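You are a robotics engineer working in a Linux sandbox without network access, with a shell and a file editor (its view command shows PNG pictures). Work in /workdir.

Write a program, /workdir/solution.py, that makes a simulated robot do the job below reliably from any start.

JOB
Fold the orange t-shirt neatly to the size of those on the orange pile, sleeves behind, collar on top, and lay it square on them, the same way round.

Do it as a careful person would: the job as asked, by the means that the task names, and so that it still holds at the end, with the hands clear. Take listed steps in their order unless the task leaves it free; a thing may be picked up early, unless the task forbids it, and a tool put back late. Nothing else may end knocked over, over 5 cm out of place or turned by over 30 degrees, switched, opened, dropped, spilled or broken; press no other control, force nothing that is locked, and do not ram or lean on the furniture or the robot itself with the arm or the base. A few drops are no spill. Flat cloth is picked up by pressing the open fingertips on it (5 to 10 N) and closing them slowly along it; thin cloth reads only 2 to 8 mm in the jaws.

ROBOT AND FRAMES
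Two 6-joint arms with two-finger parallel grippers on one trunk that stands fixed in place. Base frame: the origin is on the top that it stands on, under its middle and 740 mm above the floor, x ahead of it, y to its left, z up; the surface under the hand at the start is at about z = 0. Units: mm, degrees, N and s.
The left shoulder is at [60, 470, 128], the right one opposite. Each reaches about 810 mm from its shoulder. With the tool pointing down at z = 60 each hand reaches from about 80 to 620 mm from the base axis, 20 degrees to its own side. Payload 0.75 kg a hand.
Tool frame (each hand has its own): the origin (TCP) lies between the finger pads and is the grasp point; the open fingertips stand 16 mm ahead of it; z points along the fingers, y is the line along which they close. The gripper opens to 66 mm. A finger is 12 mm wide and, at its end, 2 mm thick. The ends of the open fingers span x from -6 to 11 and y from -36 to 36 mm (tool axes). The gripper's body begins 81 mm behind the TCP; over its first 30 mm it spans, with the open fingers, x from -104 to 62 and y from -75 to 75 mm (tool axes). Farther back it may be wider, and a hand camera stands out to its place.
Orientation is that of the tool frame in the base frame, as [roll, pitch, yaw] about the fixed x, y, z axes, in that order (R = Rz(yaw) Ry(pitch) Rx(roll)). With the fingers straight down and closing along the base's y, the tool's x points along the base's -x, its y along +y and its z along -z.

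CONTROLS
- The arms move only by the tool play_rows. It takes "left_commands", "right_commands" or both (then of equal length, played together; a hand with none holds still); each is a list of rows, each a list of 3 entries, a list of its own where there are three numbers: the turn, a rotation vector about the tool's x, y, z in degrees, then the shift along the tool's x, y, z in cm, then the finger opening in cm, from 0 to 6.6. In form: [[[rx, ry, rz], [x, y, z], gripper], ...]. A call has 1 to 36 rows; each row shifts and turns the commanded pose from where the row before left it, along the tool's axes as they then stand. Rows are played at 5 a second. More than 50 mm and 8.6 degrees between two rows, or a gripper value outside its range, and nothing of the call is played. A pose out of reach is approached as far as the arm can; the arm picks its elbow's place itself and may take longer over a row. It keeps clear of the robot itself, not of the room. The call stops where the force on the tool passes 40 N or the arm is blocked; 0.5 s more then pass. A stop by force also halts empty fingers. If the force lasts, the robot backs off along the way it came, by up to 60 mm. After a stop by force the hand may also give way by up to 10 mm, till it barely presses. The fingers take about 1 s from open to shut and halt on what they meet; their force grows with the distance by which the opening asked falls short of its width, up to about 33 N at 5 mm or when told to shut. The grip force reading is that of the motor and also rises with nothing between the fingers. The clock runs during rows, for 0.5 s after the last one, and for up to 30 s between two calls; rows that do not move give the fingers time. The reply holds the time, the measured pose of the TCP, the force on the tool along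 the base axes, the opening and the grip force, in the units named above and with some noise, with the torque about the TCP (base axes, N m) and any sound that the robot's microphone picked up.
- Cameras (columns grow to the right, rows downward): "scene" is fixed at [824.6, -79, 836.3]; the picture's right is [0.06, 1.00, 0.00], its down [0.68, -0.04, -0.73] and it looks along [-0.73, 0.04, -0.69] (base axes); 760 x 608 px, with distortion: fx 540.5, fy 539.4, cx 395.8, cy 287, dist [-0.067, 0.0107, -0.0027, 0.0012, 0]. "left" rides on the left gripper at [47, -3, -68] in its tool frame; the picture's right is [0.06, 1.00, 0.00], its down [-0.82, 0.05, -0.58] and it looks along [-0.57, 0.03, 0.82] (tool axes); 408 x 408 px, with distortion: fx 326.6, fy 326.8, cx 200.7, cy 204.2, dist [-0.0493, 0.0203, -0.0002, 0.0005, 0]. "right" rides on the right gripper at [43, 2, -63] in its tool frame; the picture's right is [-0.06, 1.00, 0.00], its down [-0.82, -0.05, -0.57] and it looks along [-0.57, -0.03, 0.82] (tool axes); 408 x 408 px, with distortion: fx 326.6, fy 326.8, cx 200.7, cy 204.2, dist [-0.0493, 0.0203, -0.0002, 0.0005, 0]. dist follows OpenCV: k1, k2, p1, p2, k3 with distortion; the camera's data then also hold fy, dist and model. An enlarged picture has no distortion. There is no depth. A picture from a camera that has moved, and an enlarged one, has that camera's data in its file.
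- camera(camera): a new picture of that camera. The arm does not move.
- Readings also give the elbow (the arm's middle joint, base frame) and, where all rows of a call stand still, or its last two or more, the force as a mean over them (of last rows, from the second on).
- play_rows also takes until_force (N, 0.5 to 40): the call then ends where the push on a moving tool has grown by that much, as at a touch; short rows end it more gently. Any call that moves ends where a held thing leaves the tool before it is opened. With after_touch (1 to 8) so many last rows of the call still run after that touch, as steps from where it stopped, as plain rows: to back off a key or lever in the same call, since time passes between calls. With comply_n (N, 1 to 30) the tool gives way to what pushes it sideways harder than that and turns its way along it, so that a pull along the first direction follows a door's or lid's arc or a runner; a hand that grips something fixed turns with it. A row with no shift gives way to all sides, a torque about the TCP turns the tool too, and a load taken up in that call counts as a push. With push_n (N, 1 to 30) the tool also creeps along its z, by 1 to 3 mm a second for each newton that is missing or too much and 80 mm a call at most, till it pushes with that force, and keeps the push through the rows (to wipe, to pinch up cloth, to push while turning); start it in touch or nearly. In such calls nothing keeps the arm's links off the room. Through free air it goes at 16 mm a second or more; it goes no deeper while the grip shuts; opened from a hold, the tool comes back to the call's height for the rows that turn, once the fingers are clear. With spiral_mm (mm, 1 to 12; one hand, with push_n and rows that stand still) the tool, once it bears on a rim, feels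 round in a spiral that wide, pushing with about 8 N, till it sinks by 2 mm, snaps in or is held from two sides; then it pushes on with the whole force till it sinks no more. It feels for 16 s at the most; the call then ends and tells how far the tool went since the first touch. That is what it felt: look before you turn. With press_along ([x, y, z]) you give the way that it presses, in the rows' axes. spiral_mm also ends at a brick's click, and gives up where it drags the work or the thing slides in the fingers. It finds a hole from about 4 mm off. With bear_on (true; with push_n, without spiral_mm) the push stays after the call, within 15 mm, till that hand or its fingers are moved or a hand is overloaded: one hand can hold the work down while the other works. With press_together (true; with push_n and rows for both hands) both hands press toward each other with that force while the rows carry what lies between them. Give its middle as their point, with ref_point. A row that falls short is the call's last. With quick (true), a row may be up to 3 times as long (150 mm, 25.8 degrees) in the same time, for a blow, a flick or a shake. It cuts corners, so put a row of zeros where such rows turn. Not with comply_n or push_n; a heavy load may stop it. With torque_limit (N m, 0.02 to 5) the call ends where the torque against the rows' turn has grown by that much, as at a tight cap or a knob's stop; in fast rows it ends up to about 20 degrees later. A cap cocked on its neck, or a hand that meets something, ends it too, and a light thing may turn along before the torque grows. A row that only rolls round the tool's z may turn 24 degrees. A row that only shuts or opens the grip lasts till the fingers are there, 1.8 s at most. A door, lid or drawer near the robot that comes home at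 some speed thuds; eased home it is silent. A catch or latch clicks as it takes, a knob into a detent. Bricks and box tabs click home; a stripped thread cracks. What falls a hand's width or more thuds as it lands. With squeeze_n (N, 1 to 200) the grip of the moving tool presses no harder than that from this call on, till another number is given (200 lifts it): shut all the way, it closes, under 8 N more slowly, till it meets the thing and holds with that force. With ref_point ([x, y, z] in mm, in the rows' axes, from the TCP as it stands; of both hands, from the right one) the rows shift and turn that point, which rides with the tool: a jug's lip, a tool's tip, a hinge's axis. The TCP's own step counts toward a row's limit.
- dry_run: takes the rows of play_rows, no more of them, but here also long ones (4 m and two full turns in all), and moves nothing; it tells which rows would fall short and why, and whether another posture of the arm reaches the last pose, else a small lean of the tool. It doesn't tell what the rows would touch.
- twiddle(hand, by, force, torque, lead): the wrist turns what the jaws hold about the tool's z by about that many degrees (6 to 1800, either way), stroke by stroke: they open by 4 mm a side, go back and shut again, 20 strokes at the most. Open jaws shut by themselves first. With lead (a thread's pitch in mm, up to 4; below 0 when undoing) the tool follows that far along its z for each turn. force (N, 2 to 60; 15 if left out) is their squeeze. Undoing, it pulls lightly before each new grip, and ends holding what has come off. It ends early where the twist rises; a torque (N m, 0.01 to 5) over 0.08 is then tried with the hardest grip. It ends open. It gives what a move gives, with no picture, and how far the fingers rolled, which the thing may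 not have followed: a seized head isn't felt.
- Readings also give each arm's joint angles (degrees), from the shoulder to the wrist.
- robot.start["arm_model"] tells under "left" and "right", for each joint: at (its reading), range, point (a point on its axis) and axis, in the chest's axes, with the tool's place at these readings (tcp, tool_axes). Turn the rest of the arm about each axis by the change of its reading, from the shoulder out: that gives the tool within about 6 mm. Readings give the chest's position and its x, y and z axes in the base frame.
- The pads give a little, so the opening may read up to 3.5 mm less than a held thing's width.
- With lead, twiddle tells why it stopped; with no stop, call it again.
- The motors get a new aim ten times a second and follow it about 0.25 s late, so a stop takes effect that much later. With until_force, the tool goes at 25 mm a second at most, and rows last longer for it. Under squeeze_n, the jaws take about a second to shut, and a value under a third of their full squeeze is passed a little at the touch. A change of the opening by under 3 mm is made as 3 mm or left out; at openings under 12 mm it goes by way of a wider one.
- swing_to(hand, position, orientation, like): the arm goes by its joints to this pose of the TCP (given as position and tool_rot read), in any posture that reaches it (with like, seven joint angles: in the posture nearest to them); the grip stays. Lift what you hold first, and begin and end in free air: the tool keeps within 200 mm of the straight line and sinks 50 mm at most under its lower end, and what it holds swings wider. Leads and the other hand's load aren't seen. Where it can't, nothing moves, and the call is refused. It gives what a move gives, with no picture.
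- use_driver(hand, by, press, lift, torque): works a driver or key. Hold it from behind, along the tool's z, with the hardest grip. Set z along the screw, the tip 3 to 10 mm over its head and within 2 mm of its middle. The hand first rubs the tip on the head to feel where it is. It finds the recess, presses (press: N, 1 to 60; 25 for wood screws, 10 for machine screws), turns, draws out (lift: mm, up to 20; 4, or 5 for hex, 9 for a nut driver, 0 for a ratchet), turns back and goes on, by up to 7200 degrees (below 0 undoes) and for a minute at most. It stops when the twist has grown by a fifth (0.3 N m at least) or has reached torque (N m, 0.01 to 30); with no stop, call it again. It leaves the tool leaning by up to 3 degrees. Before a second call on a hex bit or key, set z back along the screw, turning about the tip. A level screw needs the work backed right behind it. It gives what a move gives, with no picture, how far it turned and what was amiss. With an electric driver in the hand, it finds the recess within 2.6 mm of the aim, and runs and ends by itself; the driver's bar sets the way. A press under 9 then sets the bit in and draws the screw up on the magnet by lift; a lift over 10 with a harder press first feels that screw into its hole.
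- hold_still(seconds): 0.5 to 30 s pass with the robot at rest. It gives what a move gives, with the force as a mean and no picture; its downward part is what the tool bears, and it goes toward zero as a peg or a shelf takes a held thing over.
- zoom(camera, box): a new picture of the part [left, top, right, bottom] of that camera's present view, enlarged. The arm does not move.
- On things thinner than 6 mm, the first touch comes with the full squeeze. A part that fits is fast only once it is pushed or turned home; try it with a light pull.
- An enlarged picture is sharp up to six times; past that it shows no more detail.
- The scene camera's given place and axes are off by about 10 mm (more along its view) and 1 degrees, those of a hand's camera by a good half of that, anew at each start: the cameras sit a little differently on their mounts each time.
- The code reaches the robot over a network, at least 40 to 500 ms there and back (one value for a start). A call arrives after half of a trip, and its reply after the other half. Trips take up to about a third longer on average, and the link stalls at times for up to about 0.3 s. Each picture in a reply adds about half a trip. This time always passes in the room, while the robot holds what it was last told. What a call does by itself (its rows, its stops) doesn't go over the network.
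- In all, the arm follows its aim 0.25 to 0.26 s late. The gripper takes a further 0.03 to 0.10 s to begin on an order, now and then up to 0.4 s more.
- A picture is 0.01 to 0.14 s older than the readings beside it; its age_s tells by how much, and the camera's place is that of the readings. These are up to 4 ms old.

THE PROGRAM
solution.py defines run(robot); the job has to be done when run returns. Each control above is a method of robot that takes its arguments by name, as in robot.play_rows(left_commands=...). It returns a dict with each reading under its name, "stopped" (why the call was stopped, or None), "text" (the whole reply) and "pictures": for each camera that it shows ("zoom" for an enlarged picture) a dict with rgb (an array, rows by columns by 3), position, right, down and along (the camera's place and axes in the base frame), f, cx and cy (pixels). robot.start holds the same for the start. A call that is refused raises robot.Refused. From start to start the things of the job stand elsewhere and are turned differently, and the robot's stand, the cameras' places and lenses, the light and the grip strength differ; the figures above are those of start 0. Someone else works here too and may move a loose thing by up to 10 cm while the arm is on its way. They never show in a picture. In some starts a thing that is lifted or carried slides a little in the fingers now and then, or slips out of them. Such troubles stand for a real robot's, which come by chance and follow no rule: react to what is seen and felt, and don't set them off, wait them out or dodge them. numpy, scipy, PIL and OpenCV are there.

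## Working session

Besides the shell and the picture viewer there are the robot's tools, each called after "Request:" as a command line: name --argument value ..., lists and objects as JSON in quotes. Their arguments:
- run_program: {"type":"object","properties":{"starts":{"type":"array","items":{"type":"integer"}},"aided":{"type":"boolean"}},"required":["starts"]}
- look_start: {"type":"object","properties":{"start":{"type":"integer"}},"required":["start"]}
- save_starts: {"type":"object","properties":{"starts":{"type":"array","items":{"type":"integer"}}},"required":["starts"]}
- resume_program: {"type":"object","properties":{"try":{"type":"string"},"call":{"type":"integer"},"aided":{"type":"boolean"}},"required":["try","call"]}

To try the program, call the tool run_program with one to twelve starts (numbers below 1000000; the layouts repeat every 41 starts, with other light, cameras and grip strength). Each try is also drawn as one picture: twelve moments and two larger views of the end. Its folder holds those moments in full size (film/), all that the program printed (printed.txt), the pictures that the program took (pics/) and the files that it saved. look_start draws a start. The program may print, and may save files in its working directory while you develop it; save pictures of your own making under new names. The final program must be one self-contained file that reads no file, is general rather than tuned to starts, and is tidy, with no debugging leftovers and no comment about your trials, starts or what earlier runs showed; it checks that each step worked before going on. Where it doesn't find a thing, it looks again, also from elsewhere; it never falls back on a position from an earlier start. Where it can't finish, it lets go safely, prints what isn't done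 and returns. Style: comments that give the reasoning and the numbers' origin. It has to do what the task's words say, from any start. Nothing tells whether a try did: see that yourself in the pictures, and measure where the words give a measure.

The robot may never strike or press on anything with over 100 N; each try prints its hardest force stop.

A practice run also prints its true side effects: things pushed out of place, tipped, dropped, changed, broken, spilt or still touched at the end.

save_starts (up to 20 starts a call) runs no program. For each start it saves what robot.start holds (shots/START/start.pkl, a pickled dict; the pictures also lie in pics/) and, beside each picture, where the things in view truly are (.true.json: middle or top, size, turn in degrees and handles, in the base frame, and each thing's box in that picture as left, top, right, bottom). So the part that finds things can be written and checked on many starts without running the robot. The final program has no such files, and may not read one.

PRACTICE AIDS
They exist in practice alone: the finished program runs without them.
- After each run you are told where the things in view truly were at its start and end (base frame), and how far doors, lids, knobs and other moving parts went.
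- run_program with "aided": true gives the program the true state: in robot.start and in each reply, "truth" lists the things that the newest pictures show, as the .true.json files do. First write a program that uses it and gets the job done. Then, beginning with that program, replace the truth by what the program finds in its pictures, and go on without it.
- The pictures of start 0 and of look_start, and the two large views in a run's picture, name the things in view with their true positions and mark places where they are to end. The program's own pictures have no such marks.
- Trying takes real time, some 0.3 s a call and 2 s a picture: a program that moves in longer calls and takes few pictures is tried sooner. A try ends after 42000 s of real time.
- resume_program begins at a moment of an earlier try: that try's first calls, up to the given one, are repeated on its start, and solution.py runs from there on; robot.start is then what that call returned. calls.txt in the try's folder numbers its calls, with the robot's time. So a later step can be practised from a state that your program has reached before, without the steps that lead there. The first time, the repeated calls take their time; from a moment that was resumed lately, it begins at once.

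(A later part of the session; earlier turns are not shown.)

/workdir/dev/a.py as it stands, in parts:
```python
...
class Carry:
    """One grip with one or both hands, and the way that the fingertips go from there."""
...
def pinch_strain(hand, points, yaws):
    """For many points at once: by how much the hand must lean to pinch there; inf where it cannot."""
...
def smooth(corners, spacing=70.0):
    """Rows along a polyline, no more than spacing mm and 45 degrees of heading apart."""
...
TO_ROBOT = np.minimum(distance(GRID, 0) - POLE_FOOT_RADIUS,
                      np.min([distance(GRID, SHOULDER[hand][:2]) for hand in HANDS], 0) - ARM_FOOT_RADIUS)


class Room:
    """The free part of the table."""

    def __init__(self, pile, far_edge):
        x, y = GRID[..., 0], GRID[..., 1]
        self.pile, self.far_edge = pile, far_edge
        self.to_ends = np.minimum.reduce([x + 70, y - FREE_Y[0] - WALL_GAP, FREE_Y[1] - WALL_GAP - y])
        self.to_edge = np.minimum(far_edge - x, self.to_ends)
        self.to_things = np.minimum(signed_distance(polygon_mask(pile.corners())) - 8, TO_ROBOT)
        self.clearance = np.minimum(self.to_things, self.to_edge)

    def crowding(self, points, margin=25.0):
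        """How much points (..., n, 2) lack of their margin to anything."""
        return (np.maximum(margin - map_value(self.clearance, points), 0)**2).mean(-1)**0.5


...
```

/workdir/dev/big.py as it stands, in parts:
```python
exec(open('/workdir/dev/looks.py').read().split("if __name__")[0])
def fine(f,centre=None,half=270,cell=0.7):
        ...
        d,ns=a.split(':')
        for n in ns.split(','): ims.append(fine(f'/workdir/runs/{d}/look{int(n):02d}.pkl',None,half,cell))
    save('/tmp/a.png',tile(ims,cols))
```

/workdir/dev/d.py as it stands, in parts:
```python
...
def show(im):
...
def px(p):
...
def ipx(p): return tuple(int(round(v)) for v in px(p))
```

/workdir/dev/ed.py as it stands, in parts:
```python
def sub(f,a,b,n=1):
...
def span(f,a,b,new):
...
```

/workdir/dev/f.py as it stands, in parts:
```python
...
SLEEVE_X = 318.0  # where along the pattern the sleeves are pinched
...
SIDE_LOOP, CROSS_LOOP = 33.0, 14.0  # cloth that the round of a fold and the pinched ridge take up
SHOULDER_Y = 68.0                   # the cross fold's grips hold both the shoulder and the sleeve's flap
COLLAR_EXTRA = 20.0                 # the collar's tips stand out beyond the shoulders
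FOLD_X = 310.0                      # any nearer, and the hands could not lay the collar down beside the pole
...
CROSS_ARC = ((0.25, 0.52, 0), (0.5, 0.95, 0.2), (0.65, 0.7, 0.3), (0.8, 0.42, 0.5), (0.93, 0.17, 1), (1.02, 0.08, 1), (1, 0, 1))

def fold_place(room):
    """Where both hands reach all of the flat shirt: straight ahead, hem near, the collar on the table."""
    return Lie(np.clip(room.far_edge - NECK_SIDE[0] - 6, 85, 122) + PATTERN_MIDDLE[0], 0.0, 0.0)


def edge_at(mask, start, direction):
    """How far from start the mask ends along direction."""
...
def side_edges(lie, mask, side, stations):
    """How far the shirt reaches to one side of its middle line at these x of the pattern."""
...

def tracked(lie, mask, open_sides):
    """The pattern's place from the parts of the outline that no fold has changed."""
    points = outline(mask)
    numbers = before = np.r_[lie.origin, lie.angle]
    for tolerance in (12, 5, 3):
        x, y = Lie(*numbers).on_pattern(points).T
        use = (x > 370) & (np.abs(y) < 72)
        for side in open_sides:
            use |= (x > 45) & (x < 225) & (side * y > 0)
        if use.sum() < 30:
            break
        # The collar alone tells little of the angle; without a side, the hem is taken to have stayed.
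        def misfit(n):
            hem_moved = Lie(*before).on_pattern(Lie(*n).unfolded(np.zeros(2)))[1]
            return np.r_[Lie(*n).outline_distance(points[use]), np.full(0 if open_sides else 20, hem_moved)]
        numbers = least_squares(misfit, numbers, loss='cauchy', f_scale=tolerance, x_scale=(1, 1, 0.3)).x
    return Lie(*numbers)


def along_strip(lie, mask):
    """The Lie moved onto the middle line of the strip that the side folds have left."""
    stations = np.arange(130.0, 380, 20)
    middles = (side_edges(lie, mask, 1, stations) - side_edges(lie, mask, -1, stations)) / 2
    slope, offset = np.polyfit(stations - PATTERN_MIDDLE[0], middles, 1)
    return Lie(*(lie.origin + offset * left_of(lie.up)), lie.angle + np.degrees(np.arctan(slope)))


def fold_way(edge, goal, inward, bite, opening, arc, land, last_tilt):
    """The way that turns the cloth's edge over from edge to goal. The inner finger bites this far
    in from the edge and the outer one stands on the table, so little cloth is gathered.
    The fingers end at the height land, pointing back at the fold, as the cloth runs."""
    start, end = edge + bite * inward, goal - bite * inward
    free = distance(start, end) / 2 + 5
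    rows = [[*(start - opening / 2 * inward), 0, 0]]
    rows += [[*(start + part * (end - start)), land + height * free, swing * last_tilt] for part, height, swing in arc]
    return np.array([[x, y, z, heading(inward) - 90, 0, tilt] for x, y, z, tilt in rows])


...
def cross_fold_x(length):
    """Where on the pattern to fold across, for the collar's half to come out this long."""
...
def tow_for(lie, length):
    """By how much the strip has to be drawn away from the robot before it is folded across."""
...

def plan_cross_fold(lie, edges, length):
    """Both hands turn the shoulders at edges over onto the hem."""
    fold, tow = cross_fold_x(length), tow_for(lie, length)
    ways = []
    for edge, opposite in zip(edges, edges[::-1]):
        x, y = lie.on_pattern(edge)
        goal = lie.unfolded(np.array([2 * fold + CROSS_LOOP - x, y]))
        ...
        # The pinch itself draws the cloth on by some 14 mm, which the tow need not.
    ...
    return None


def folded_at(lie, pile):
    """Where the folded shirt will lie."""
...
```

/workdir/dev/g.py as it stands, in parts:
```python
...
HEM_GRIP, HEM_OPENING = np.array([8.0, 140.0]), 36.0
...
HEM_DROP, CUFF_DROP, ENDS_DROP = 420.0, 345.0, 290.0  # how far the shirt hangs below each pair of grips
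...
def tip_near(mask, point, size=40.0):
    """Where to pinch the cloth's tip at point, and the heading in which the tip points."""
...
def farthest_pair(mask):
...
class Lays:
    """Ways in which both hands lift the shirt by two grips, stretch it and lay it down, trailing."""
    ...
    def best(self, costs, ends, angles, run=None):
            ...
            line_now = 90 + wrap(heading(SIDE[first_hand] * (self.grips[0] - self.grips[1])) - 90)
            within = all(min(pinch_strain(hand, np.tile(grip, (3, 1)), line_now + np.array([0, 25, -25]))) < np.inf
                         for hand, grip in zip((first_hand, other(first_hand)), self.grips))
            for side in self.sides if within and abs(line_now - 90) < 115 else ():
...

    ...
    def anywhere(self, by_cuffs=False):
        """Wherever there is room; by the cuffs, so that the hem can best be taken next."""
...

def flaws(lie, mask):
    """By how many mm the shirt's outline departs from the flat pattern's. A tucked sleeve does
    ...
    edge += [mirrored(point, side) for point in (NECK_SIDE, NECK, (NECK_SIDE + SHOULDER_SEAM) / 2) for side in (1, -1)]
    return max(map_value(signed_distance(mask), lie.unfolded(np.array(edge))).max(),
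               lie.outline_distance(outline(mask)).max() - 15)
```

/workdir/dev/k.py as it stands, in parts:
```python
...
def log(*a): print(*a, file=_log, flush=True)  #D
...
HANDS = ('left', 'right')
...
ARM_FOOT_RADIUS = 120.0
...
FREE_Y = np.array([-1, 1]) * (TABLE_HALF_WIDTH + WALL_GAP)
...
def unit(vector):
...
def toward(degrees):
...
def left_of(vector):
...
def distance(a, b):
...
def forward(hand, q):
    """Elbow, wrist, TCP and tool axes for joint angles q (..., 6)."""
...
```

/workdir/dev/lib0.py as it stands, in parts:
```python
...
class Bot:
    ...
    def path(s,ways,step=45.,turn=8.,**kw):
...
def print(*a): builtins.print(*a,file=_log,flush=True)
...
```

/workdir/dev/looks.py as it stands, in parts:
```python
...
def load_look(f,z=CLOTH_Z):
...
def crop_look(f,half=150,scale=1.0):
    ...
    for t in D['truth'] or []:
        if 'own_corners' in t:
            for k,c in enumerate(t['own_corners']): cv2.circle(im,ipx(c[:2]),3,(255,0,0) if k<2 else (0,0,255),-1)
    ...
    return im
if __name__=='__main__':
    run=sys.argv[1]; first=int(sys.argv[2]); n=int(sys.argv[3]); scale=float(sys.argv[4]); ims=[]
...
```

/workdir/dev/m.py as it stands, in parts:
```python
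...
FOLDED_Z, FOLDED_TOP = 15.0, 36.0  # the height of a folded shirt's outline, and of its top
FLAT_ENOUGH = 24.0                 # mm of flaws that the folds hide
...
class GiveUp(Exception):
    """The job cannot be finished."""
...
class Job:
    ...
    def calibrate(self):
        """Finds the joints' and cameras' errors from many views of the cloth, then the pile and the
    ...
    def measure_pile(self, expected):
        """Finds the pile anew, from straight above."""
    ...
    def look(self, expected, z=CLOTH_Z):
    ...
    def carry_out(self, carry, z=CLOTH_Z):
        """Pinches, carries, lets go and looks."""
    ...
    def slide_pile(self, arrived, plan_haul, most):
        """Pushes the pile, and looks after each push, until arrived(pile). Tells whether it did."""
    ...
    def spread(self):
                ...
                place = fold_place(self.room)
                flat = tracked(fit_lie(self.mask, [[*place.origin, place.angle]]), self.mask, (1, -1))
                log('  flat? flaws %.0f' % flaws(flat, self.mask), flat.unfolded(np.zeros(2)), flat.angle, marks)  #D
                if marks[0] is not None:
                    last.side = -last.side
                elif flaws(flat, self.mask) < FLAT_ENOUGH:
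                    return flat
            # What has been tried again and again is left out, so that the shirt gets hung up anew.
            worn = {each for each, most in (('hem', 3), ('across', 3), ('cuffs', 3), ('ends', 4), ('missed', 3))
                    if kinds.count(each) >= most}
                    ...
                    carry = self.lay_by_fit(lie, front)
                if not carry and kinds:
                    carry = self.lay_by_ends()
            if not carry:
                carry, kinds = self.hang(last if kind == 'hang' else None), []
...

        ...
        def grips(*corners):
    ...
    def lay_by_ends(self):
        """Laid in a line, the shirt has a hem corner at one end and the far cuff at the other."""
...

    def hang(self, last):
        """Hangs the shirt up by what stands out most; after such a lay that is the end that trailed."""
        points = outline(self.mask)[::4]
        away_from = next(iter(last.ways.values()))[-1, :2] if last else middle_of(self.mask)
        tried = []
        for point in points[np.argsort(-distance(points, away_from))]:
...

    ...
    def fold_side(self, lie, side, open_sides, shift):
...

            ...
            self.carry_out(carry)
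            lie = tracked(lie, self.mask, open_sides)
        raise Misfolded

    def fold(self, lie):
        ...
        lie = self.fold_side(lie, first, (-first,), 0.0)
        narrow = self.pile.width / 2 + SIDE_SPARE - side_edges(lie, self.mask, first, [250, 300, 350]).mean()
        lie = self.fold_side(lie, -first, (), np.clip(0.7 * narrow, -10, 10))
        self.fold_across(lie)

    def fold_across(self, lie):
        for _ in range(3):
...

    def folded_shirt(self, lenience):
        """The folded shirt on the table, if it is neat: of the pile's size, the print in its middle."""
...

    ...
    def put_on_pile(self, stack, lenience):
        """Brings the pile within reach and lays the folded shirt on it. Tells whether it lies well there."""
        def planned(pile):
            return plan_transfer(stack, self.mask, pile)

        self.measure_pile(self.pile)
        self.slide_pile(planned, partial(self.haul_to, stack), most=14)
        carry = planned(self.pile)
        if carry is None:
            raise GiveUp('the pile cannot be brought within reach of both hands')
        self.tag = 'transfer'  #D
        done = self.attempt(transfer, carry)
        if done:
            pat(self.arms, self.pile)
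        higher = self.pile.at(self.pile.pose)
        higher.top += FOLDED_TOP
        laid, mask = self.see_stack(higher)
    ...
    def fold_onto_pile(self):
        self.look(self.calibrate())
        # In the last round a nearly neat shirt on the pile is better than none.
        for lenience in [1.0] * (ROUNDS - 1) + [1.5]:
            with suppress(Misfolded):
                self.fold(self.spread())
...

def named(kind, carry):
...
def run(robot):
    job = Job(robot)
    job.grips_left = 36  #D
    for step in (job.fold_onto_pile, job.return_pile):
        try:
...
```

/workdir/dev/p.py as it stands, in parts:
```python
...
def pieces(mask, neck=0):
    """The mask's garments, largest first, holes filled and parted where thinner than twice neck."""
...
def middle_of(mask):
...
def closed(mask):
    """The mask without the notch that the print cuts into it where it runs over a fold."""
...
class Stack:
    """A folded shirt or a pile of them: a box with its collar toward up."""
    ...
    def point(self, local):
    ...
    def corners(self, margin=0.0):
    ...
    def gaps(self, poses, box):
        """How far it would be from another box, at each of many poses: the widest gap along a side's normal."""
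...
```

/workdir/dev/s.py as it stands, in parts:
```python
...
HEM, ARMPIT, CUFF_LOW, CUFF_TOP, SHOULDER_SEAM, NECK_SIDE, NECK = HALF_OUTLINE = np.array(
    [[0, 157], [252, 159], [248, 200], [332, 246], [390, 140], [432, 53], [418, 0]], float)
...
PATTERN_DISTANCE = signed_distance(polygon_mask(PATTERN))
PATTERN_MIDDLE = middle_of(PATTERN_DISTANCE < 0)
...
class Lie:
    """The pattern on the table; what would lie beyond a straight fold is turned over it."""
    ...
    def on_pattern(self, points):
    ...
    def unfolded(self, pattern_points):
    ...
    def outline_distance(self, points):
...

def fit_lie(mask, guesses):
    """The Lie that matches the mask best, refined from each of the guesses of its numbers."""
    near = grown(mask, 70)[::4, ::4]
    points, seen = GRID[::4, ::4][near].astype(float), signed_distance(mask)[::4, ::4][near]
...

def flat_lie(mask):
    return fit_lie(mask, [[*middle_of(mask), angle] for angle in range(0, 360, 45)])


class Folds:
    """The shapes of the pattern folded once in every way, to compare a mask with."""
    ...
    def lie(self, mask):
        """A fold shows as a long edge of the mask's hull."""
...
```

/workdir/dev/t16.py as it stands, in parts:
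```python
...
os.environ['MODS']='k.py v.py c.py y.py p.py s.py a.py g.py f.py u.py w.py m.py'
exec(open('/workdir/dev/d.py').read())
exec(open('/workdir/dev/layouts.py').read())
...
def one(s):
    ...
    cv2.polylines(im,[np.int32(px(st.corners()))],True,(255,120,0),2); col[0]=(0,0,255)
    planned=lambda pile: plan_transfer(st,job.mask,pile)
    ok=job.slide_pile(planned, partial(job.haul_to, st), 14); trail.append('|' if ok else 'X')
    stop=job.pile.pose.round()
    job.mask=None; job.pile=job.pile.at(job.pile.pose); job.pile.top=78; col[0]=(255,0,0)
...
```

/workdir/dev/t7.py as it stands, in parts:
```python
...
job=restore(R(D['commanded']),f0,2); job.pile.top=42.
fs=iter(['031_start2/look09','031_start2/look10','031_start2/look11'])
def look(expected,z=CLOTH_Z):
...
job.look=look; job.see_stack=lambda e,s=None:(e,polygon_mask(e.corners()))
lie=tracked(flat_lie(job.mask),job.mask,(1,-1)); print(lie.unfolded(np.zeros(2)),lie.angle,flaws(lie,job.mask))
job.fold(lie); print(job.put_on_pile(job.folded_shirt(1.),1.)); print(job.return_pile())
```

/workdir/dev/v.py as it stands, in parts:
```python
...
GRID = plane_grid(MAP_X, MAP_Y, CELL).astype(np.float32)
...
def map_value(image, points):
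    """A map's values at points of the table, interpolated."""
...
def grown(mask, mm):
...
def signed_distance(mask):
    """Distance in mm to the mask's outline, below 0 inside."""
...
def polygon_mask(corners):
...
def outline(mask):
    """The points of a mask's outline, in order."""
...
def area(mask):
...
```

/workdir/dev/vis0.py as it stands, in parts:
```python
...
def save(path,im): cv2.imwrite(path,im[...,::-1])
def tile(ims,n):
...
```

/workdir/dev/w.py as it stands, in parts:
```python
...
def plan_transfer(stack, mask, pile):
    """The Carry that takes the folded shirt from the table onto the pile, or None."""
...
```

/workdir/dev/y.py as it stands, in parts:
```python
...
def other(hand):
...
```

View /tmp/a.png

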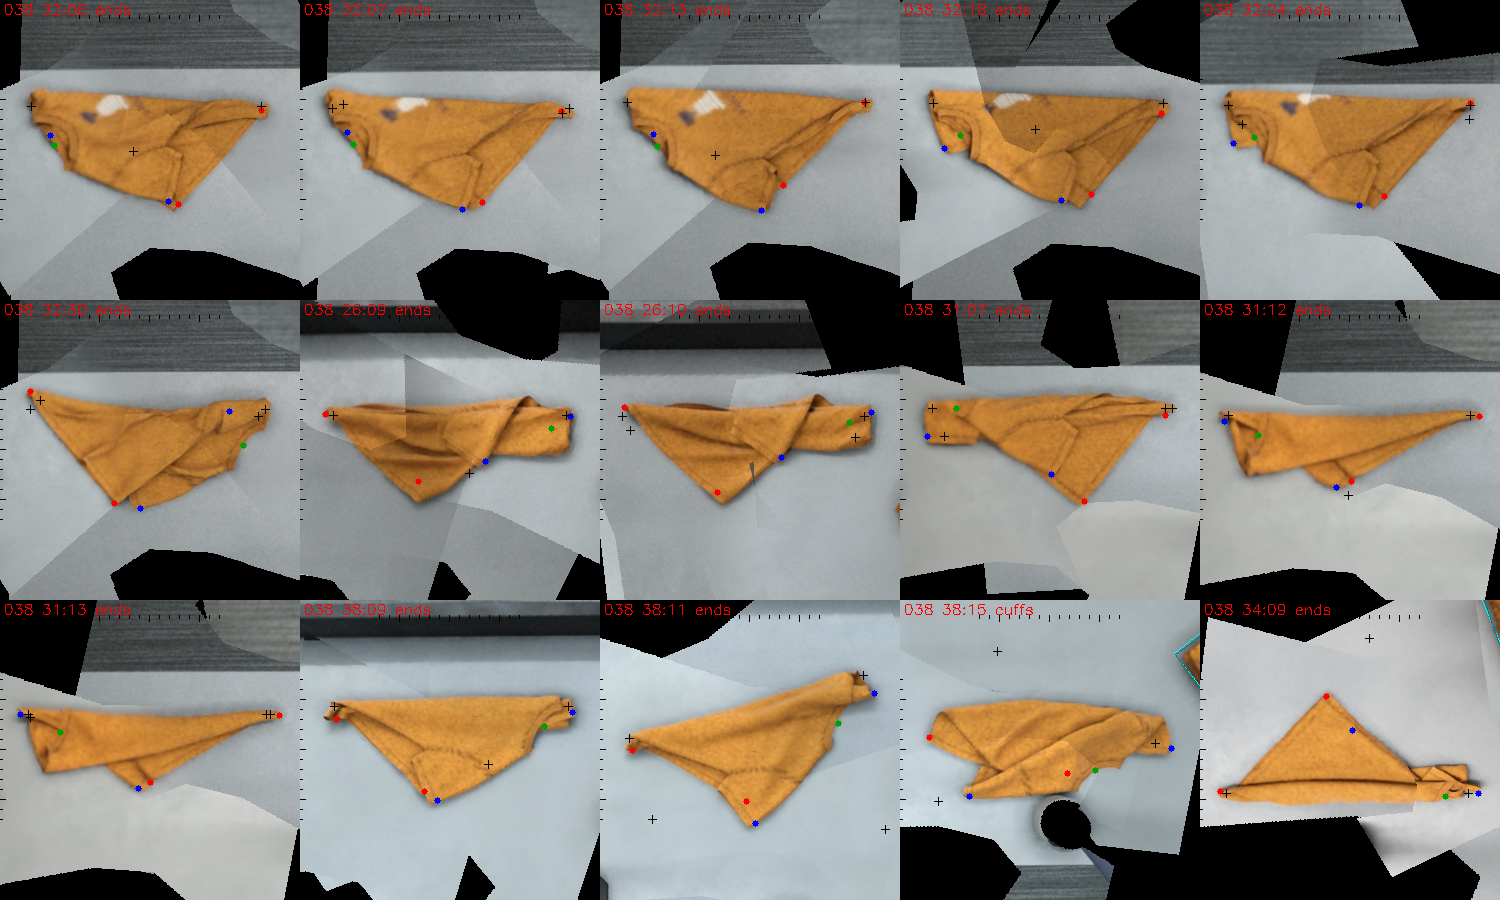

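```bash
cd /workdir/dev; mkdir -p old/v039pre; cp [a-z].py old/v039pre/; cat > /tmp/e1.py <<'EOF'
import sys; sys.path.insert(0,'/workdir/dev')
from ed import *
# --- fits that leave out what hangs over the table's edge
sub('s.py','''def fit_lie(mask, guesses):
    """The Lie that matches the mask best, refined from each of the guesses of its numbers."""
    near = grown(mask, 70)[::4, ::4]''','''def fit_lie(mask, guesses, far_edge=np.inf):
    """The Lie that matches the mask best, refined from each of the guesses of its numbers.
    What hangs over the table's far edge tells nothing."""
    near = (grown(mask, 70) & (GRID[..., 0] < far_edge - 25))[::4, ::4]''',1)
sub('s.py','''def flat_lie(mask):
    return fit_lie(mask, [[*middle_of(mask), angle] for angle in range(0, 360, 45)])


''','',1)
sub('g.py','''def flaws(lie, mask):''','''def flaws(lie, mask, far_edge):''',1)
sub('g.py','''    return max(map_value(signed_distance(mask), lie.unfolded(np.array(edge))).max(),
               lie.outline_distance(outline(mask)).max() - 15)''','''    edge = lie.unfolded(np.array(edge))
    return max(map_value(signed_distance(mask), edge[edge[:, 0] < far_edge]).max(),
               lie.outline_distance(outline(mask)).max() - 15)''',1)
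sub('f.py','''def tracked(lie, mask, open_sides):
    """The pattern's place from the parts of the outline that no fold has changed."""
    points = outline(mask)
''','''def tracked(lie, mask, open_sides, far_edge):
    """The pattern's place from the parts of the outline that no fold has changed."""
    points = outline(mask)
    collar_shows = lie.unfolded(NECK)[0] < far_edge
''',1)
sub('f.py','''        use = (x > 370) & (np.abs(y) < 72)
''','''        use = (x > 370) & (np.abs(y) < 72) & collar_shows
''',1)
sub('f.py','''        # The collar alone tells little of the angle; without a side, the hem is taken to have stayed.
        def misfit(n):
            hem_moved = Lie(*before).on_pattern(Lie(*n).unfolded(np.zeros(2)))[1]
            return np.r_[Lie(*n).outline_distance(points[use]), np.full(0 if open_sides else 20, hem_moved)]
''','''
        def misfit(n):
            # Where the collar or the sides are missing, the hem is taken to have stayed in what they would tell.
            hem_moved = Lie(*before).on_pattern(Lie(*n).unfolded(np.zeros(2)))
            return np.r_[Lie(*n).outline_distance(points[use]), np.repeat(hem_moved, [20 * (not collar_shows), 20 * (not open_sides)])]
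''',1)
span('f.py','def along_strip(lie, mask):','def fold_way(','''def along_strip(lie, mask):
    """The Lie moved onto the middle line of the strip that the side folds have left."""
    stations = np.arange(130.0, 380, 20)
    left, right = (side_edges(lie, mask, side, stations) for side in (1, -1))
    whole = left + right > 150
    if whole.sum() < 5:
        return lie
    slope, offset = np.polyfit(stations[whole] - PATTERN_MIDDLE[0], (left - right)[whole] / 2, 1)
    return Lie(*(lie.origin + offset * left_of(lie.up)), lie.angle + np.degrees(np.arctan(slope)))


def shoulder_ends(lie, mask):
    """The x on the pattern at which the strip ends, on the lines of the cross fold's two grips."""
    return np.array([200 + edge_at(mask, lie.unfolded(np.array([200.0, side * SHOULDER_Y])), lie.up) for side in (1, -1)])


''')
sub('f.py','''SHOULDER_Y = 68.0                   # the cross fold's grips hold both the shoulder and the sleeve's flap
''','''SHOULDER_X, SHOULDER_Y = 425.0, 68.0  # the cross fold's grips hold both the shoulder and the sleeve's flap
''',1)
span('f.py','def plan_cross_fold(lie, edges, length):','def folded_at(','''def side_by_side(ways, opening, pace, pile):
    """The Carry for two ways across the strip. The hands are wider than the grips are apart,
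    so their fingers lean toward each other. A lean that had to change on the way would twist the cloth."""
    for way, opposite in zip(ways, ways[::-1]):
        way[:, 4] = np.sign(toward(way[0, 3]) @ (opposite - way)[0, :2])
    for give, skews, leans in ((9.0, (0,), (30, 38, 46)), (16.0, (0,), (38, 46, 54)), (30.0, (0, 20, -20), (38, 46))):
        for lean, hands in product(leans, (HANDS, HANDS[::-1])):
            carry = Carry({hand: way * [1, 1, 1, 1, lean, 1] for hand, way in zip(hands, ways)},
                          opening, pace, skews, give=give, boxes=[(pile,)])
            if carry.possible:
                return carry
    return None


def plan_draw_in(lie, mask, by, pile):
    """Both hands draw the strip this far toward the robot by its hem. The pole is in the way,
    so the hem goes up along it, and is let down again with the slack in a wave."""
    x, z = (np.interp(by, DRAW_IN[:, 0], column) for column in DRAW_IN.T[1:])
    ways = []
    for side in (1, -1):
        inside = lie.unfolded(np.array([100.0, side * DRAW_Y]))
        grip = inside - (edge_at(mask, inside, -lie.up) - HEM_GRIP[0]) * lie.up
        rows = [[*grip, 0], [*grip, 24], [x, side * DRAW_Y, z], [DRAW_IN[0, 1], side * DRAW_Y, DRAW_IN[0, 2]]]
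        ways.append(np.c_[smooth(rows, 50), np.tile([lie.angle + 90, 0, 0], (len(smooth(rows, 50)), 1))])
    return side_by_side(ways, HEM_OPENING, 18.0, pile)


def plan_cross_fold(lie, ends, pile):
    """Both hands turn the shoulders, which end at these x of the pattern, over onto the hem."""
    fold, tow = cross_fold_x(pile.length), tow_for(lie, pile.length)
    ways = []
    for x, side in zip(ends, (1, -1)):
        edge, goal = lie.unfolded(np.array([[x, side * SHOULDER_Y], [2 * fold + CROSS_LOOP - x, side * SHOULDER_Y]]))
        way = fold_way(edge + tow, goal + tow, -lie.up, 38.0, 44.0, CROSS_ARC, 22.0, -40.0)[[0, *range(len(CROSS_ARC) + 1)]]
        # The pinch itself draws the cloth on by some 14 mm, which the tow need not.
        way[0, :2] -= tow
        way[1, :3] += [*(-14 * lie.up), 20]
        ways.append(way)
    return side_by_side(ways, 44.0, 30.0, pile)


''')
sub('f.py','''        rows = [[*grip, 0], [*grip, 24], [x, side * DRAW_Y, z], [DRAW_IN[0, 1], side * DRAW_Y, DRAW_IN[0, 2]]]
        ways.append(np.c_[smooth(rows, 50), np.tile([lie.angle + 90, 0, 0], (len(smooth(rows, 50)), 1))])
''','''        rows = [[*grip, 0], [*grip, 24], [x, side * DRAW_Y, z], [DRAW_IN[0, 1], side * DRAW_Y, DRAW_IN[0, 2]]]
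        ways.append(np.array([[*row, lie.angle + 90, 0, 0] for row in rows]))
''',1)
sub('f.py','''

def fold_place(room):''','''# Drawing the strip in: by how much it comes, reckoned for a hanging chain, if its hem's grips go to this x and z.
DRAW_IN, DRAW_Y = np.array([[30, 68, 30], [50, 60, 70], [88, 46, 120], [122, 34, 160]], float), 69.0


def fold_place(room):''',1)
EOF
cat ed.py; python /tmp/e1.py; sed -n 1,32p f.py
```

```text
def sub(f,a,b,n=1):
    s=open(f).read(); assert s.count(a)>=1,(f,a); open(f,'w').write(s.replace(a,b) if n==0 else s.replace(a,b,n))
def span(f,a,b,new):
    s=open(f).read(); i=s.index(a); j=s.index(b,i) if b else len(s); open(f,'w').write(s[:i]+new+s[j:])


# ---------------------------------------------------------------------------
# Folding
# ---------------------------------------------------------------------------

SLEEVE_X = 318.0  # where along the pattern the sleeves are pinched
HEM_BITE = 24.0   # and how far from the hem the sides are; farther in, the corner flops back
# The side folds taper toward the hem. That gives the flaps there enough cloth to stay down,
# and makes up for the width that the cross fold squeezes out of them.
HEM_TAPER = 8.0
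SIDE_SPARE = 2.0   # the side folds lie this far beyond the pile's half width
STICKS_OUT = 22.0  # a smaller flap does not stay down when it is turned over
SIDE_LOOP, CROSS_LOOP = 33.0, 14.0  # cloth that the round of a fold and the pinched ridge take up
SHOULDER_X, SHOULDER_Y = 425.0, 68.0  # the cross fold's grips hold both the shoulder and the sleeve's flap
COLLAR_EXTRA = 20.0                 # the collar's tips stand out beyond the shoulders
FOLD_X = 310.0                      # any nearer, and the hands could not lay the collar down beside the pole
# The arcs of the folds: part of the way, height as a part of the flap's length, part of the last tilt.
# A side goes over high, so that it hangs and does not shove the shirt.
SIDE_ARC = ((0, 0.3, 0), (0.2, 0.7, 0), (0.5, 0.87, 0.3), (0.8, 0.62, 0.7), (1.04, 0.2, 1), (1, 0, 1))
# The collar's half is let down hanging straight. If it leaned over, the sleeves would swing open under it.
CROSS_ARC = ((0.25, 0.52, 0), (0.5, 0.95, 0.2), (0.65, 0.7, 0.3), (0.8, 0.42, 0.5), (0.93, 0.17, 1), (1.02, 0.08, 1), (1, 0, 1))
# Drawing the strip in: by how much it comes, reckoned for a hanging chain, if its hem's grips go to this x and z.
DRAW_IN, DRAW_Y = np.array([[30, 68, 30], [50, 60, 70], [88, 46, 120], [122, 34, 160]], float), 69.0


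def fold_place(room):
    """Where both hands reach all of the flat shirt: straight ahead, hem near, the collar on the table."""
    return Lie(np.clip(room.far_edge - NECK_SIDE[0] - 6, 85, 122) + PATTERN_MIDDLE[0], 0.0, 0.0)


def edge_at(mask, start, direction):
```

```bash
cd /workdir/dev; cat > /tmp/e2.py <<'EOF'
import sys; sys.path.insert(0,'/workdir/dev')
from ed import *
sub('m.py','''                flat = tracked(fit_lie(self.mask, [[*place.origin, place.angle]]), self.mask, (1, -1))
                log('  flat? flaws %.0f' % flaws(flat, self.mask),''','''                flat = tracked(fit_lie(self.mask, [[*place.origin, place.angle]], self.far_edge), self.mask, (1, -1), self.far_edge)
                log('  flat? flaws %.0f' % flaws(flat, self.mask, self.far_edge),''')
sub('m.py','''elif flaws(flat, self.mask) < FLAT_ENOUGH:''','''elif flaws(flat, self.mask, self.far_edge) < FLAT_ENOUGH:''')
sub('m.py','''('cuffs', 3), ('ends', 4), ('missed', 3))''','''('cuffs', 3), ('ends', 4), ('apex', 3), ('missed', 3))''')
sub('m.py','''                if not carry and kinds:
                    carry = self.lay_by_ends()
''','''                if not carry and kind == 'ends':
                    carry = self.lay_by_apex()
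                if not carry and kinds:
                    carry = self.lay_by_ends()
''')
sub('m.py','''    def hang(self, last):''','''    def lay_by_apex(self):
        """Laid by its ends, the shirt is a triangle. The hem runs from the more pointed end to the apex."""
        pointed, blunt = sorted(farthest_pair(self.mask), key=lambda end: area(self.mask & (distance(GRID, end) < 110)))
        points = outline(self.mask)
        points = points[np.abs(distance(points, pointed) - 270) < 70]
        if not len(points) or area(self.mask) > 0.8 * area(PATTERN_DISTANCE < 0):
            return None
        heights = np.abs((points - pointed) @ left_of(unit(blunt - pointed)))
        if heights.max() < 110:
            return None
        apex = points[heights.argmax()]
        # A sleeve often lies on the apex itself, so the hem is pinched a little short of it.
        grips = [tip_near(self.mask, pointed)[0], tip_near(self.mask, apex + 22 * unit(pointed - apex), 24.0)[0]]
        apart_now = distance(*grips)
        return named('apex', Lays(self.room, grips, np.clip(270, apart_now + 5, apart_now + 35), HEM_DROP).anywhere())

    def hang(self, last):''')
sub('m.py','''            lie = tracked(lie, self.mask, open_sides)
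''','''            lie = tracked(lie, self.mask, open_sides, self.far_edge)
''')
sub('m.py','''side_edges(lie, self.mask, first, [250, 300, 350]).mean()''','''np.median(side_edges(lie, self.mask, first, [250, 280, 310, 340]))''')
span('m.py','''        self.fold_across(lie)

''','''    def folded_shirt(''','''        self.fold_across(self.draw_in(along_strip(lie, self.mask)))

    def draw_in(self, lie):
        """On a shallow table the shoulders hang over the edge, where they cannot be pinched."""
        overhang = lie.unfolded(np.array([SHOULDER_X, 0.0]))[0] - self.far_edge
        if overhang < 4:
            return lie
        carry = plan_draw_in(lie, self.mask, overhang + 2 * EDGE_GAP, self.pile)
        if carry is None:
            raise Misfolded
        self.tag = 'draw'  #D
        log('  overhang %.0f' % overhang)  #D
        self.carry_out(carry)
        moved = Lie(*(lie.origin + (shoulder_ends(lie, self.mask).mean() - SHOULDER_X) * lie.up), lie.angle)
        return tracked(moved, self.mask, (), self.far_edge)

    def fold_across(self, lie):
        for _ in range(3):
            lie = along_strip(lie, self.mask)
            ends = shoulder_ends(lie, self.mask)
            log('  shoulders', ends, lie.unfolded(np.zeros(2)), '%.1f' % lie.angle, *[side_edges(lie, self.mask, s, [50, 120, 190, 250, 300, 350, 390]) for s in (1, -1)])  #D
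            # What stands out beyond the other shoulder is the collar's tip, too thin to hold.
            ends = np.minimum(ends, min(ends.min() + 8, (self.far_edge - EDGE_GAP - lie.unfolded(np.zeros(2))[0]) / lie.up[0]))
            carry = ends.min() > SHOULDER_X - 40 and plan_cross_fold(lie, ends, self.pile)
            if not carry:
                break
            self.tag = 'cross'  #D
            carry.footprint = folded_at(lie, self.pile).corners()
            if self.carry_out(carry, FOLDED_Z):
                return
        raise Misfolded

''')
sub('a.py','''class Room:''','''EDGE_GAP = 10.0  # cloth that ends this far from the table's edge leaves a fingertip room to stand


class Room:''')
sub('a.py','''- ARM_FOOT_RADIUS)


EDGE_GAP''','''- ARM_FOOT_RADIUS)
EDGE_GAP''')
sub('a.py','''    def crowding(self''','''    def can_pinch(self, point):
        """Whether both open fingertips find the table there."""
        return point[0] < self.far_edge - 16

    def crowding(self''')
sub('g.py','''            within = all(min(pinch_strain(hand, np.tile(grip, (3, 1)), line_now + np.array([0, 25, -25]))) < np.inf
                         for hand''','''            within = all(min(pinch_strain(hand, np.tile(grip, (3, 1)), line_now + np.array([0, 25, -25]))) < np.inf
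                         and self.room.can_pinch(grip) for hand''')
sub('m.py','''        points = outline(self.mask)[::4]
        away_from''','''        points = outline(self.mask)[::4]
        points = points[self.room.can_pinch(points.T)]
        away_from''')
# the folded shirt is looked at again before it is taken up
sub('m.py','''        def planned(pile):
            return plan_transfer(stack, self.mask, pile)

        self.measure_pile(self.pile)
        self.slide_pile(planned, partial(self.haul_to, stack), most=14)
        carry = planned(self.pile)
        if carry is None:
            raise GiveUp('the pile cannot be brought within reach of both hands')
''','''        def planned(pile):
            return pile.gaps(pile.pose, stack) > 12 and plan_transfer(stack, self.mask, pile)

        self.measure_pile(self.pile)
        self.slide_pile(planned, partial(self.haul_to, stack), most=14)
        carry, middle = planned(self.pile), middle_of(self.mask)
        if not carry:
            raise GiveUp('the pile cannot be brought within reach of both hands')
        self.tag = 'again'  #D
        self.look(stack.corners(), FOLDED_Z)
        log('  moved', middle_of(closed(self.mask)) - middle, 'gap %.0f' % self.pile.gaps(self.pile.pose, stack))  #D
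        if distance(middle_of(closed(self.mask)), middle) > 9:
            return False
''')
sub('m.py','''        self.look(self.calibrate())
''','''        self.look(self.calibrate())
        if fold_place(self.room).unfolded(np.array([SLEEVE_X, 0.0]))[0] > self.far_edge - EDGE_GAP:
            raise GiveUp('the table is too shallow to lay the shirt flat in front of the robot')
''')
sub('m.py','''    job.grips_left = 36  #D
''','''    job.grips_left = 44  #D
''')
EOF
python /tmp/e2.py; ./build.sh k.py v.py c.py y.py p.py s.py a.py g.py f.py u.py w.py m.py r.py
cat > t25.py <<'EOF'
exec(open('/workdir/dev/d.py').read())
pile=Stack(np.array([330.,420]),toward(180.),184,226,42.)
for hem,y,ang in ((85,0,0),(78,-15,5),(95,12,-5),(110,0,0),(70,0,0)):
  for by in (30,50,75,95,120):
    lie=Lie(0,0,ang); lie=Lie(*(np.array([hem,y])-lie.unfolded(np.zeros(2))),ang)
    mask=polygon_mask(lie.unfolded(np.array([[0,88],[430,92],[430,-92],[0,-88]])))
    t=time.time(); c=plan_draw_in(lie,mask,by,pile)
    print(hem,y,ang,by,c and ('%.2f'%c.strain,c.ways['left'][0,4],[np.degrees(np.arccos(-forward(h,c.paths[h])[3][:,2,2])).round() for h in HANDS]),'%.1f'%(time.time()-t))
for hem in (-10,10,40):
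    lie=Lie(hem+PATTERN_MIDDLE[0],0,0); c=plan_cross_fold(lie,np.array([425.,425]),pile); print(hem,c and (c.strain,c.ways['left'][:,:3].round().tolist()))
EOF
OMP_NUM_THREADS=1 python t25.py
```

```text
2391 ../solution.py
85 0 0 30 ('0.05', np.float64(-30.0), [array([30., 25., 30., 30., 30.]), array([30., 25., 30., 30., 30.])]) 0.0
85 0 0 50 ('0.05', np.float64(-30.0), [array([30., 25., 30., 30., 30.]), array([30., 25., 30., 30., 30.])]) 0.0
85 0 0 75 ('0.05', np.float64(-30.0), [array([30., 25., 30., 30., 30.]), array([30., 25., 30., 30., 30.])]) 0.0
85 0 0 95 ('0.05', np.float64(-30.0), [array([30., 25., 30., 35., 30.]), array([30., 25., 30., 35., 30.])]) 0.0
85 0 0 120 ('0.05', np.float64(-30.0), [array([30., 25., 30., 35., 30.]), array([30., 25., 30., 35., 30.])]) 0.0
78 -15 5 30 ('0.06', np.float64(-30.0), [array([30., 25., 30., 30., 30.]), array([30., 25., 30., 30., 30.])]) 0.0
78 -15 5 50 ('0.06', np.float64(-30.0), [array([30., 25., 30., 30., 30.]), array([30., 25., 30., 30., 30.])]) 0.0
78 -15 5 75 ('0.06', np.float64(-30.0), [array([30., 25., 30., 30., 30.]), array([30., 25., 30., 30., 30.])]) 0.0
78 -15 5 95 ('0.06', np.float64(-30.0), [array([30., 25., 30., 35., 30.]), array([30., 25., 30., 35., 30.])]) 0.0
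78 -15 5 120 ('0.06', np.float64(-30.0), [array([30., 25., 30., 35., 30.]), array([30., 25., 30., 35., 30.])]) 0.0
95 12 -5 30 ('0.06', np.float64(-30.0), [array([30., 25., 30., 30., 30.]), array([30., 25., 30., 30., 30.])]) 0.0
95 12 -5 50 ('0.06', np.float64(-30.0), [array([30., 25., 30., 30., 30.]), array([30., 25., 30., 30., 30.])]) 0.0
95 12 -5 75 ('0.06', np.float64(-30.0), [array([30., 25., 30., 30., 30.]), array([30., 25., 30., 30., 30.])]) 0.0
95 12 -5 95 ('0.07', np.float64(-30.0), [array([30., 25., 30., 35., 30.]), array([30., 25., 30., 35., 30.])]) 0.0
95 12 -5 120 ('0.07', np.float64(-30.0), [array([30., 25., 30., 35., 30.]), array([30., 25., 30., 35., 30.])]) 0.0
110 0 0 30 ('0.06', np.float64(-30.0), [array([30., 25., 30., 30., 30.]), array([30., 25., 30., 30., 30.])]) 0.0
110 0 0 50 ('0.06', np.float64(-30.0), [array([30., 25., 30., 30., 30.]), array([30., 25., 30., 30., 30.])]) 0.0
110 0 0 75 ('0.06', np.float64(-30.0), [array([30., 25., 30., 30., 30.]), array([30., 25., 30., 30., 30.])]) 0.0
110 0 0 95 ('0.06', np.float64(-30.0), [array([30., 25., 30., 35., 30.]), array([30., 25., 30., 35., 30.])]) 0.0
110 0 0 120 ('0.06', np.float64(-30.0), [array([30., 25., 30., 35., 30.]), array([30., 25., 30., 35., 30.])]) 0.0
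70 0 0 30 ('0.04', np.float64(-30.0), [array([30., 25., 30., 30., 30.]), array([30., 25., 30., 30., 30.])]) 0.0
70 0 0 50 ('0.04', np.float64(-30.0), [array([30., 25., 30., 30., 30.]), array([30., 25., 30., 30., 30.])]) 0.0
70 0 0 75 ('0.04', np.float64(-30.0), [array([30., 25., 30., 30., 30.]), array([30., 25., 30., 30., 30.])]) 0.0
70 0 0 95 ('0.04', np.float64(-30.0), [array([30., 25., 30., 35., 30.]), array([30., 25., 30., 35., 30.])]) 0.0
70 0 0 120 ('0.04', np.float64(-30.0), [array([30., 25., 30., 35., 30.]), array([30., 25., 30., 35., 30.])]) 0.0
-10 (np.float64(0.15298073084511343), [[399.0, 67.0, 0.0], [533.0, 67.0, 20.0], [421.0, 67.0, 133.0], [317.0, 67.0, 224.0], [255.0, 67.0, 171.0], [192.0, 67.0, 111.0], [138.0, 67.0, 58.0], [101.0, 67.0, 39.0], [109.0, 67.0, 22.0]])
10 (np.float64(0.15298073084511343), [[419.0, 67.0, 0.0], [533.0, 67.0, 20.0], [421.0, 67.0, 133.0], [317.0, 67.0, 224.0], [255.0, 67.0, 171.0], [192.0, 67.0, 111.0], [138.0, 67.0, 58.0], [101.0, 67.0, 39.0], [109.0, 67.0, 22.0]])
40 (np.float64(0.1529807308451138), [[449.0, 67.0, 0.0], [533.0, 67.0, 20.0], [421.0, 67.0, 133.0], [317.0, 67.0, 224.0], [255.0, 67.0, 171.0], [192.0, 67.0, 111.0], [138.0, 67.0, 58.0], [101.0, 67.0, 39.0], [109.0, 67.0, 22.0]])
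```

```bash
cd /workdir/dev; export OMP_NUM_THREADS=1; sed -i 's/lie=tracked(flat_lie(job.mask),job.mask,(1,-1)); print(lie.unfolded(np.zeros(2)),lie.angle,flaws(lie,job.mask))/pl=fold_place(job.room); lie=tracked(fit_lie(job.mask,[[*pl.origin,0]],job.far_edge),job.mask,(1,-1),job.far_edge); print(lie.unfolded(np.zeros(2)),lie.angle,flaws(lie,job.mask,job.far_edge))/' t7.py; sed -i "s#'031_start2/look11'\]#'031_start2/look11','031_start2/look11']#" t7.py; time python t7.py 2>&1 | tail -5
cat > t26.py <<'EOF'
# apex lays on stored looks
exec(open('/workdir/dev/looks.py').read().split("if __name__")[0])
from multiprocessing import Pool
def one(a):
    d,ns=a.split(':'); s=int(d.split('start')[1])%41
    job=Job.__new__(Job); job.home=1; ims=[]
    for n in ns.split(','):
        f=f'/workdir/runs/{d}/look{int(n):02d}.pkl'
        D,p,T=load_look(f); FREE_Y[:]=D['free']; job.far_edge=D['edge']; job.pile=p; job.room=Room(p,D['edge'])
        job.table,job.mask=T,pieces(T.orange&~polygon_mask(p.corners(14)))[0]
        t=time.time(); im=show(T.colour); c=job.lay_by_apex(); txt='none'
        for th in D['truth'] or []:
            if 'own_corners' in th:
                for k,cc in enumerate(th['own_corners']): cv2.circle(im,ipx(cc[:2]),3,(255,0,0) if k<2 else (0,0,255),-1)
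        if c:
            txt='%.0f'%(c.strain*30)
            for h,w in c.ways.items():
                cv2.polylines(im,[px(w[:,:2]).astype(np.int32)],False,(255,0,0) if h=='left' else (0,0,255),1); cv2.circle(im,ipx(w[0,:2]),5,(0,0,0),2)
        txt=f'{s}:{n} '+txt+' %.0fs'%(time.time()-t)
        im=cv2.resize(im[30:420,130:590],None,fx=.66,fy=.66,interpolation=cv2.INTER_AREA); cv2.putText(im,txt,(3,12),0,.45,(255,0,255),1); ims.append(im)
    return ims
save('/tmp/a.png',tile(sum(Pool(2).map(one,sys.argv[1:],1),[]),5))
EOF
python t26.py 038_start32:6,7,13,18,24,30 038_start26:9,10 038_start31:7,12,13 038_start38:9,11,16 038_start34:9
```

```text
[106.4  -0.5] 1.8254204296804428 1.9685992544605113
True
None
real	0m10.735s
user	0m10.313s
sys	0m0.329s
```

View /tmp/a.png

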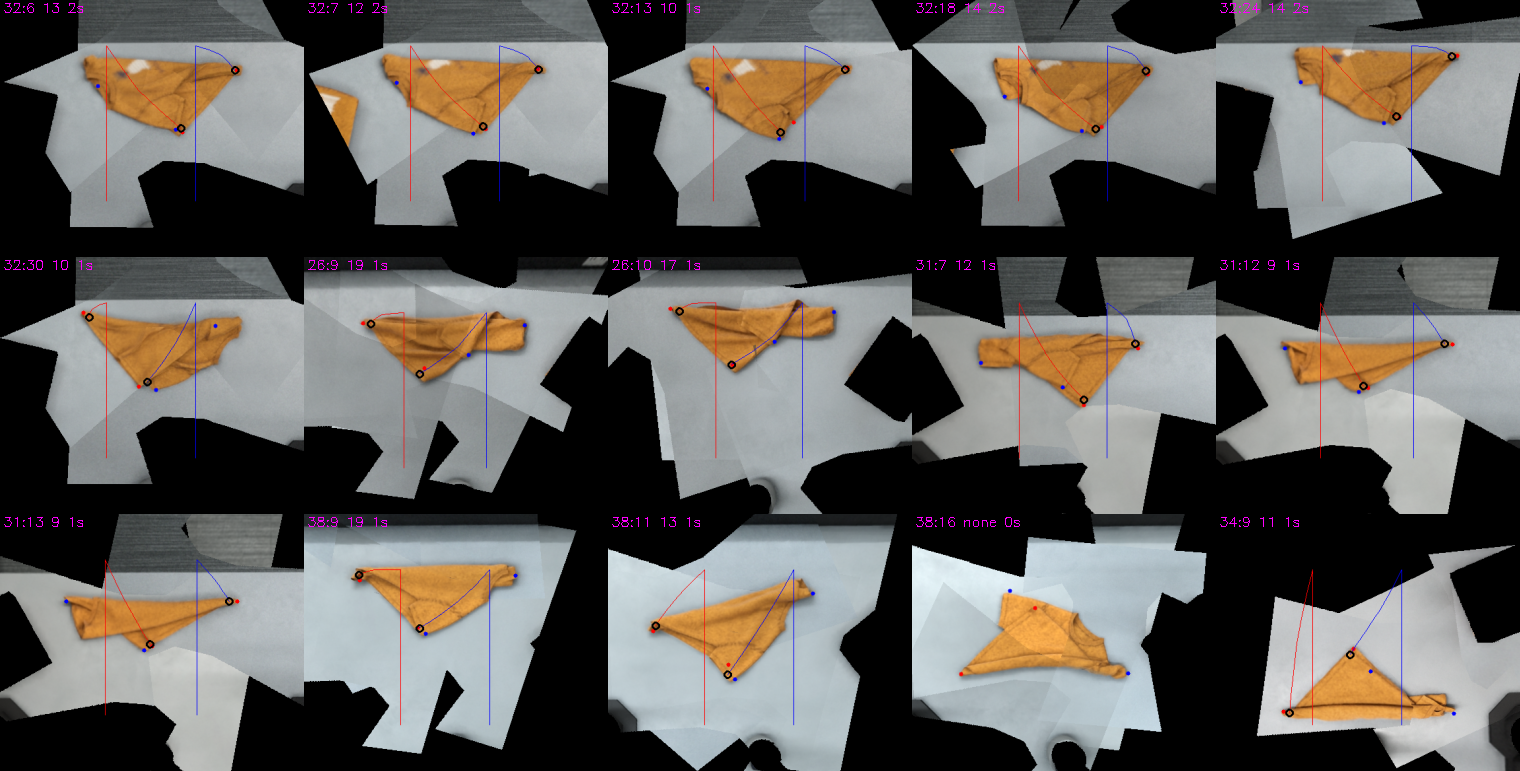

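```bash
cd /workdir/dev; export OMP_NUM_THREADS=1
sed -i 's/planned=lambda pile: plan_transfer(st,job.mask,pile)/planned=lambda pile: pile.gaps(pile.pose,st)>12 and plan_transfer(st,job.mask,pile)/; s/stop=job.pile.pose.round()/stop=np.r_[job.pile.pose,job.pile.gaps(job.pile.pose,st)].round()/' t16.py; time timeout 560 python t16.py 0 1 2 3 4 5 6 7 8 9 10 11 12 13 14 15 16 17 18 19 20 21 22 30
```

```text
1 ||ll|l [335. 253. 176.  71.] 163 MB 7s
0 rrrr||rrr|rrlrr [ 351. -210. -176.   28.] 166 MB 13s
2 l||lll|lllllllll [341. 233. 174.  52.] 174 MB 13s
3 l||ll|lllllllll [344. 223. 167.  43.] 176 MB 13s
4 lll||l|l [375. 241. 165.  69.] 197 MB 13s
5 ll||l|l [354. 219. 173.  39.] 196 MB 12s
6 rrrr||r|rrrl [ 411. -210. -153.   56.] 204 MB 15s
7 rlrr||r|rrll [ 363. -235. -169.   57.] 197 MB 14s
8 ||ll|ll [345. 200. 175.  19.] 217 MB 6s
9 ||l|l [389. 221. 153.  58.] 210 MB 7s
10 ||l|l [352. 221. 165.  44.] 228 MB 7s
11 ||lll|llllll [ 342.  216. -177.   28.] 219 MB 9s
13 ||l|l [407. 182. 165.  20.] 238 MB 7s
12 rrr||r|rlrl [ 406. -226. -158.   66.] 244 MB 15s
15 ||l|l [340. 212. 170.  32.] 256 MB 8s
14 ll||l|llll [345. 230. 180.  46.] 250 MB 10s
16 l||l|l [378. 238. 164.  67.] 268 MB 13s
17 ll||l|ll [366. 219. 160.  45.] 262 MB 12s
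18 ||l|l [ 334.  208. -180.   24.] 287 MB 7s
20 ||ll|ll [344. 225. 176.  44.] 298 MB 9s
19 rrrr||r|rrlr [ 407. -243. -144.   84.] 279 MB 17s
21 ||l|llllll [359. 242. 165.  65.] 316 MB 8s
22 llll||ll|lrr [356. 201. 168.  24.] 289 MB 10s
30 ll||l|lll [330. 238. 178.  55.] 325 MB 9s
real	2m10.914s
user	4m10.524s
sys	0m1.771s
```

```bash
cd /workdir/dev; export OMP_NUM_THREADS=1; rm -f /tmp/log.txt; timeout 560 python t16.py 2 ; grep -E "push to|^pile|HOME" /tmp/log.txt | cut -c1-90
```

```text
2 l||lll|lllllllll [341. 233. 174.  52.] 163 MB 14s
pile [310. 346. 151.] 184 x 226 edge 585 []
  push to [330.3 393.8 163. ] total 7.9 lean 16.0
pile [331.3 390.9 162.3] 184 x 226 edge 585 []
  push to [296.3 247.2 170.3] total 5.5 lean 16.0
pile [271.  265.9 173.9] 184 x 226 edge 585 []
  push to [346.8 263.1 181.9] total 5.3 lean 16.0
pile [ 344.6  268.3 -177.6] 184 x 226 edge 585 []
  push to [ 343.5  228.4 -185.6] total 4.1 lean 16.0
pile [340.8 233.3 174. ] 184 x 226 edge 585 []
  push to [364.9 317.4 154. ] total 3.4 lean 16.0
pile [362.5 311.6 155. ] 184 x 226 edge 585 []
  push to [378.1 348.4 159. ] total 3.7 lean 16.0
pile [377.6 351.1 158.1] 184 x 226 edge 585 []
  push to [357.8 316.6 142.1] total 3.5 lean 16.0
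pile [358.4 312.1 143.3] 184 x 226 edge 585 []
  push to [381.1 345.  147.3] total 4.0 lean 16.0
pile [382.1 346.6 148. ] 184 x 226 edge 585 []
  push to [335.4 272.1 148. ] total 4.1 lean 16.0
pile [327.9 277.8 152.5] 184 x 226 edge 585 []
  push to [359.4 318.9 132.5] total 4.2 lean 16.0
pile [350.2 309.2 130. ] 184 x 226 edge 585 []
  push to [304.2 264.8 138. ] total 4.1 lean 16.0
pile [309.4 265.6 140. ] 184 x 226 edge 585 []
  push to [271.6 200.1 160. ] total 4.2 lean 16.0
pile [276.5 201.6 160.6] 184 x 226 edge 585 []
  push to [323.3 341.9 152.6] total 2.9 lean 16.0
pile [321.5 350.9 149.1] 184 x 226 edge 585 []
  HOME 0.62 [310. 346. 151.] [321.5 350.9 149.1]
```

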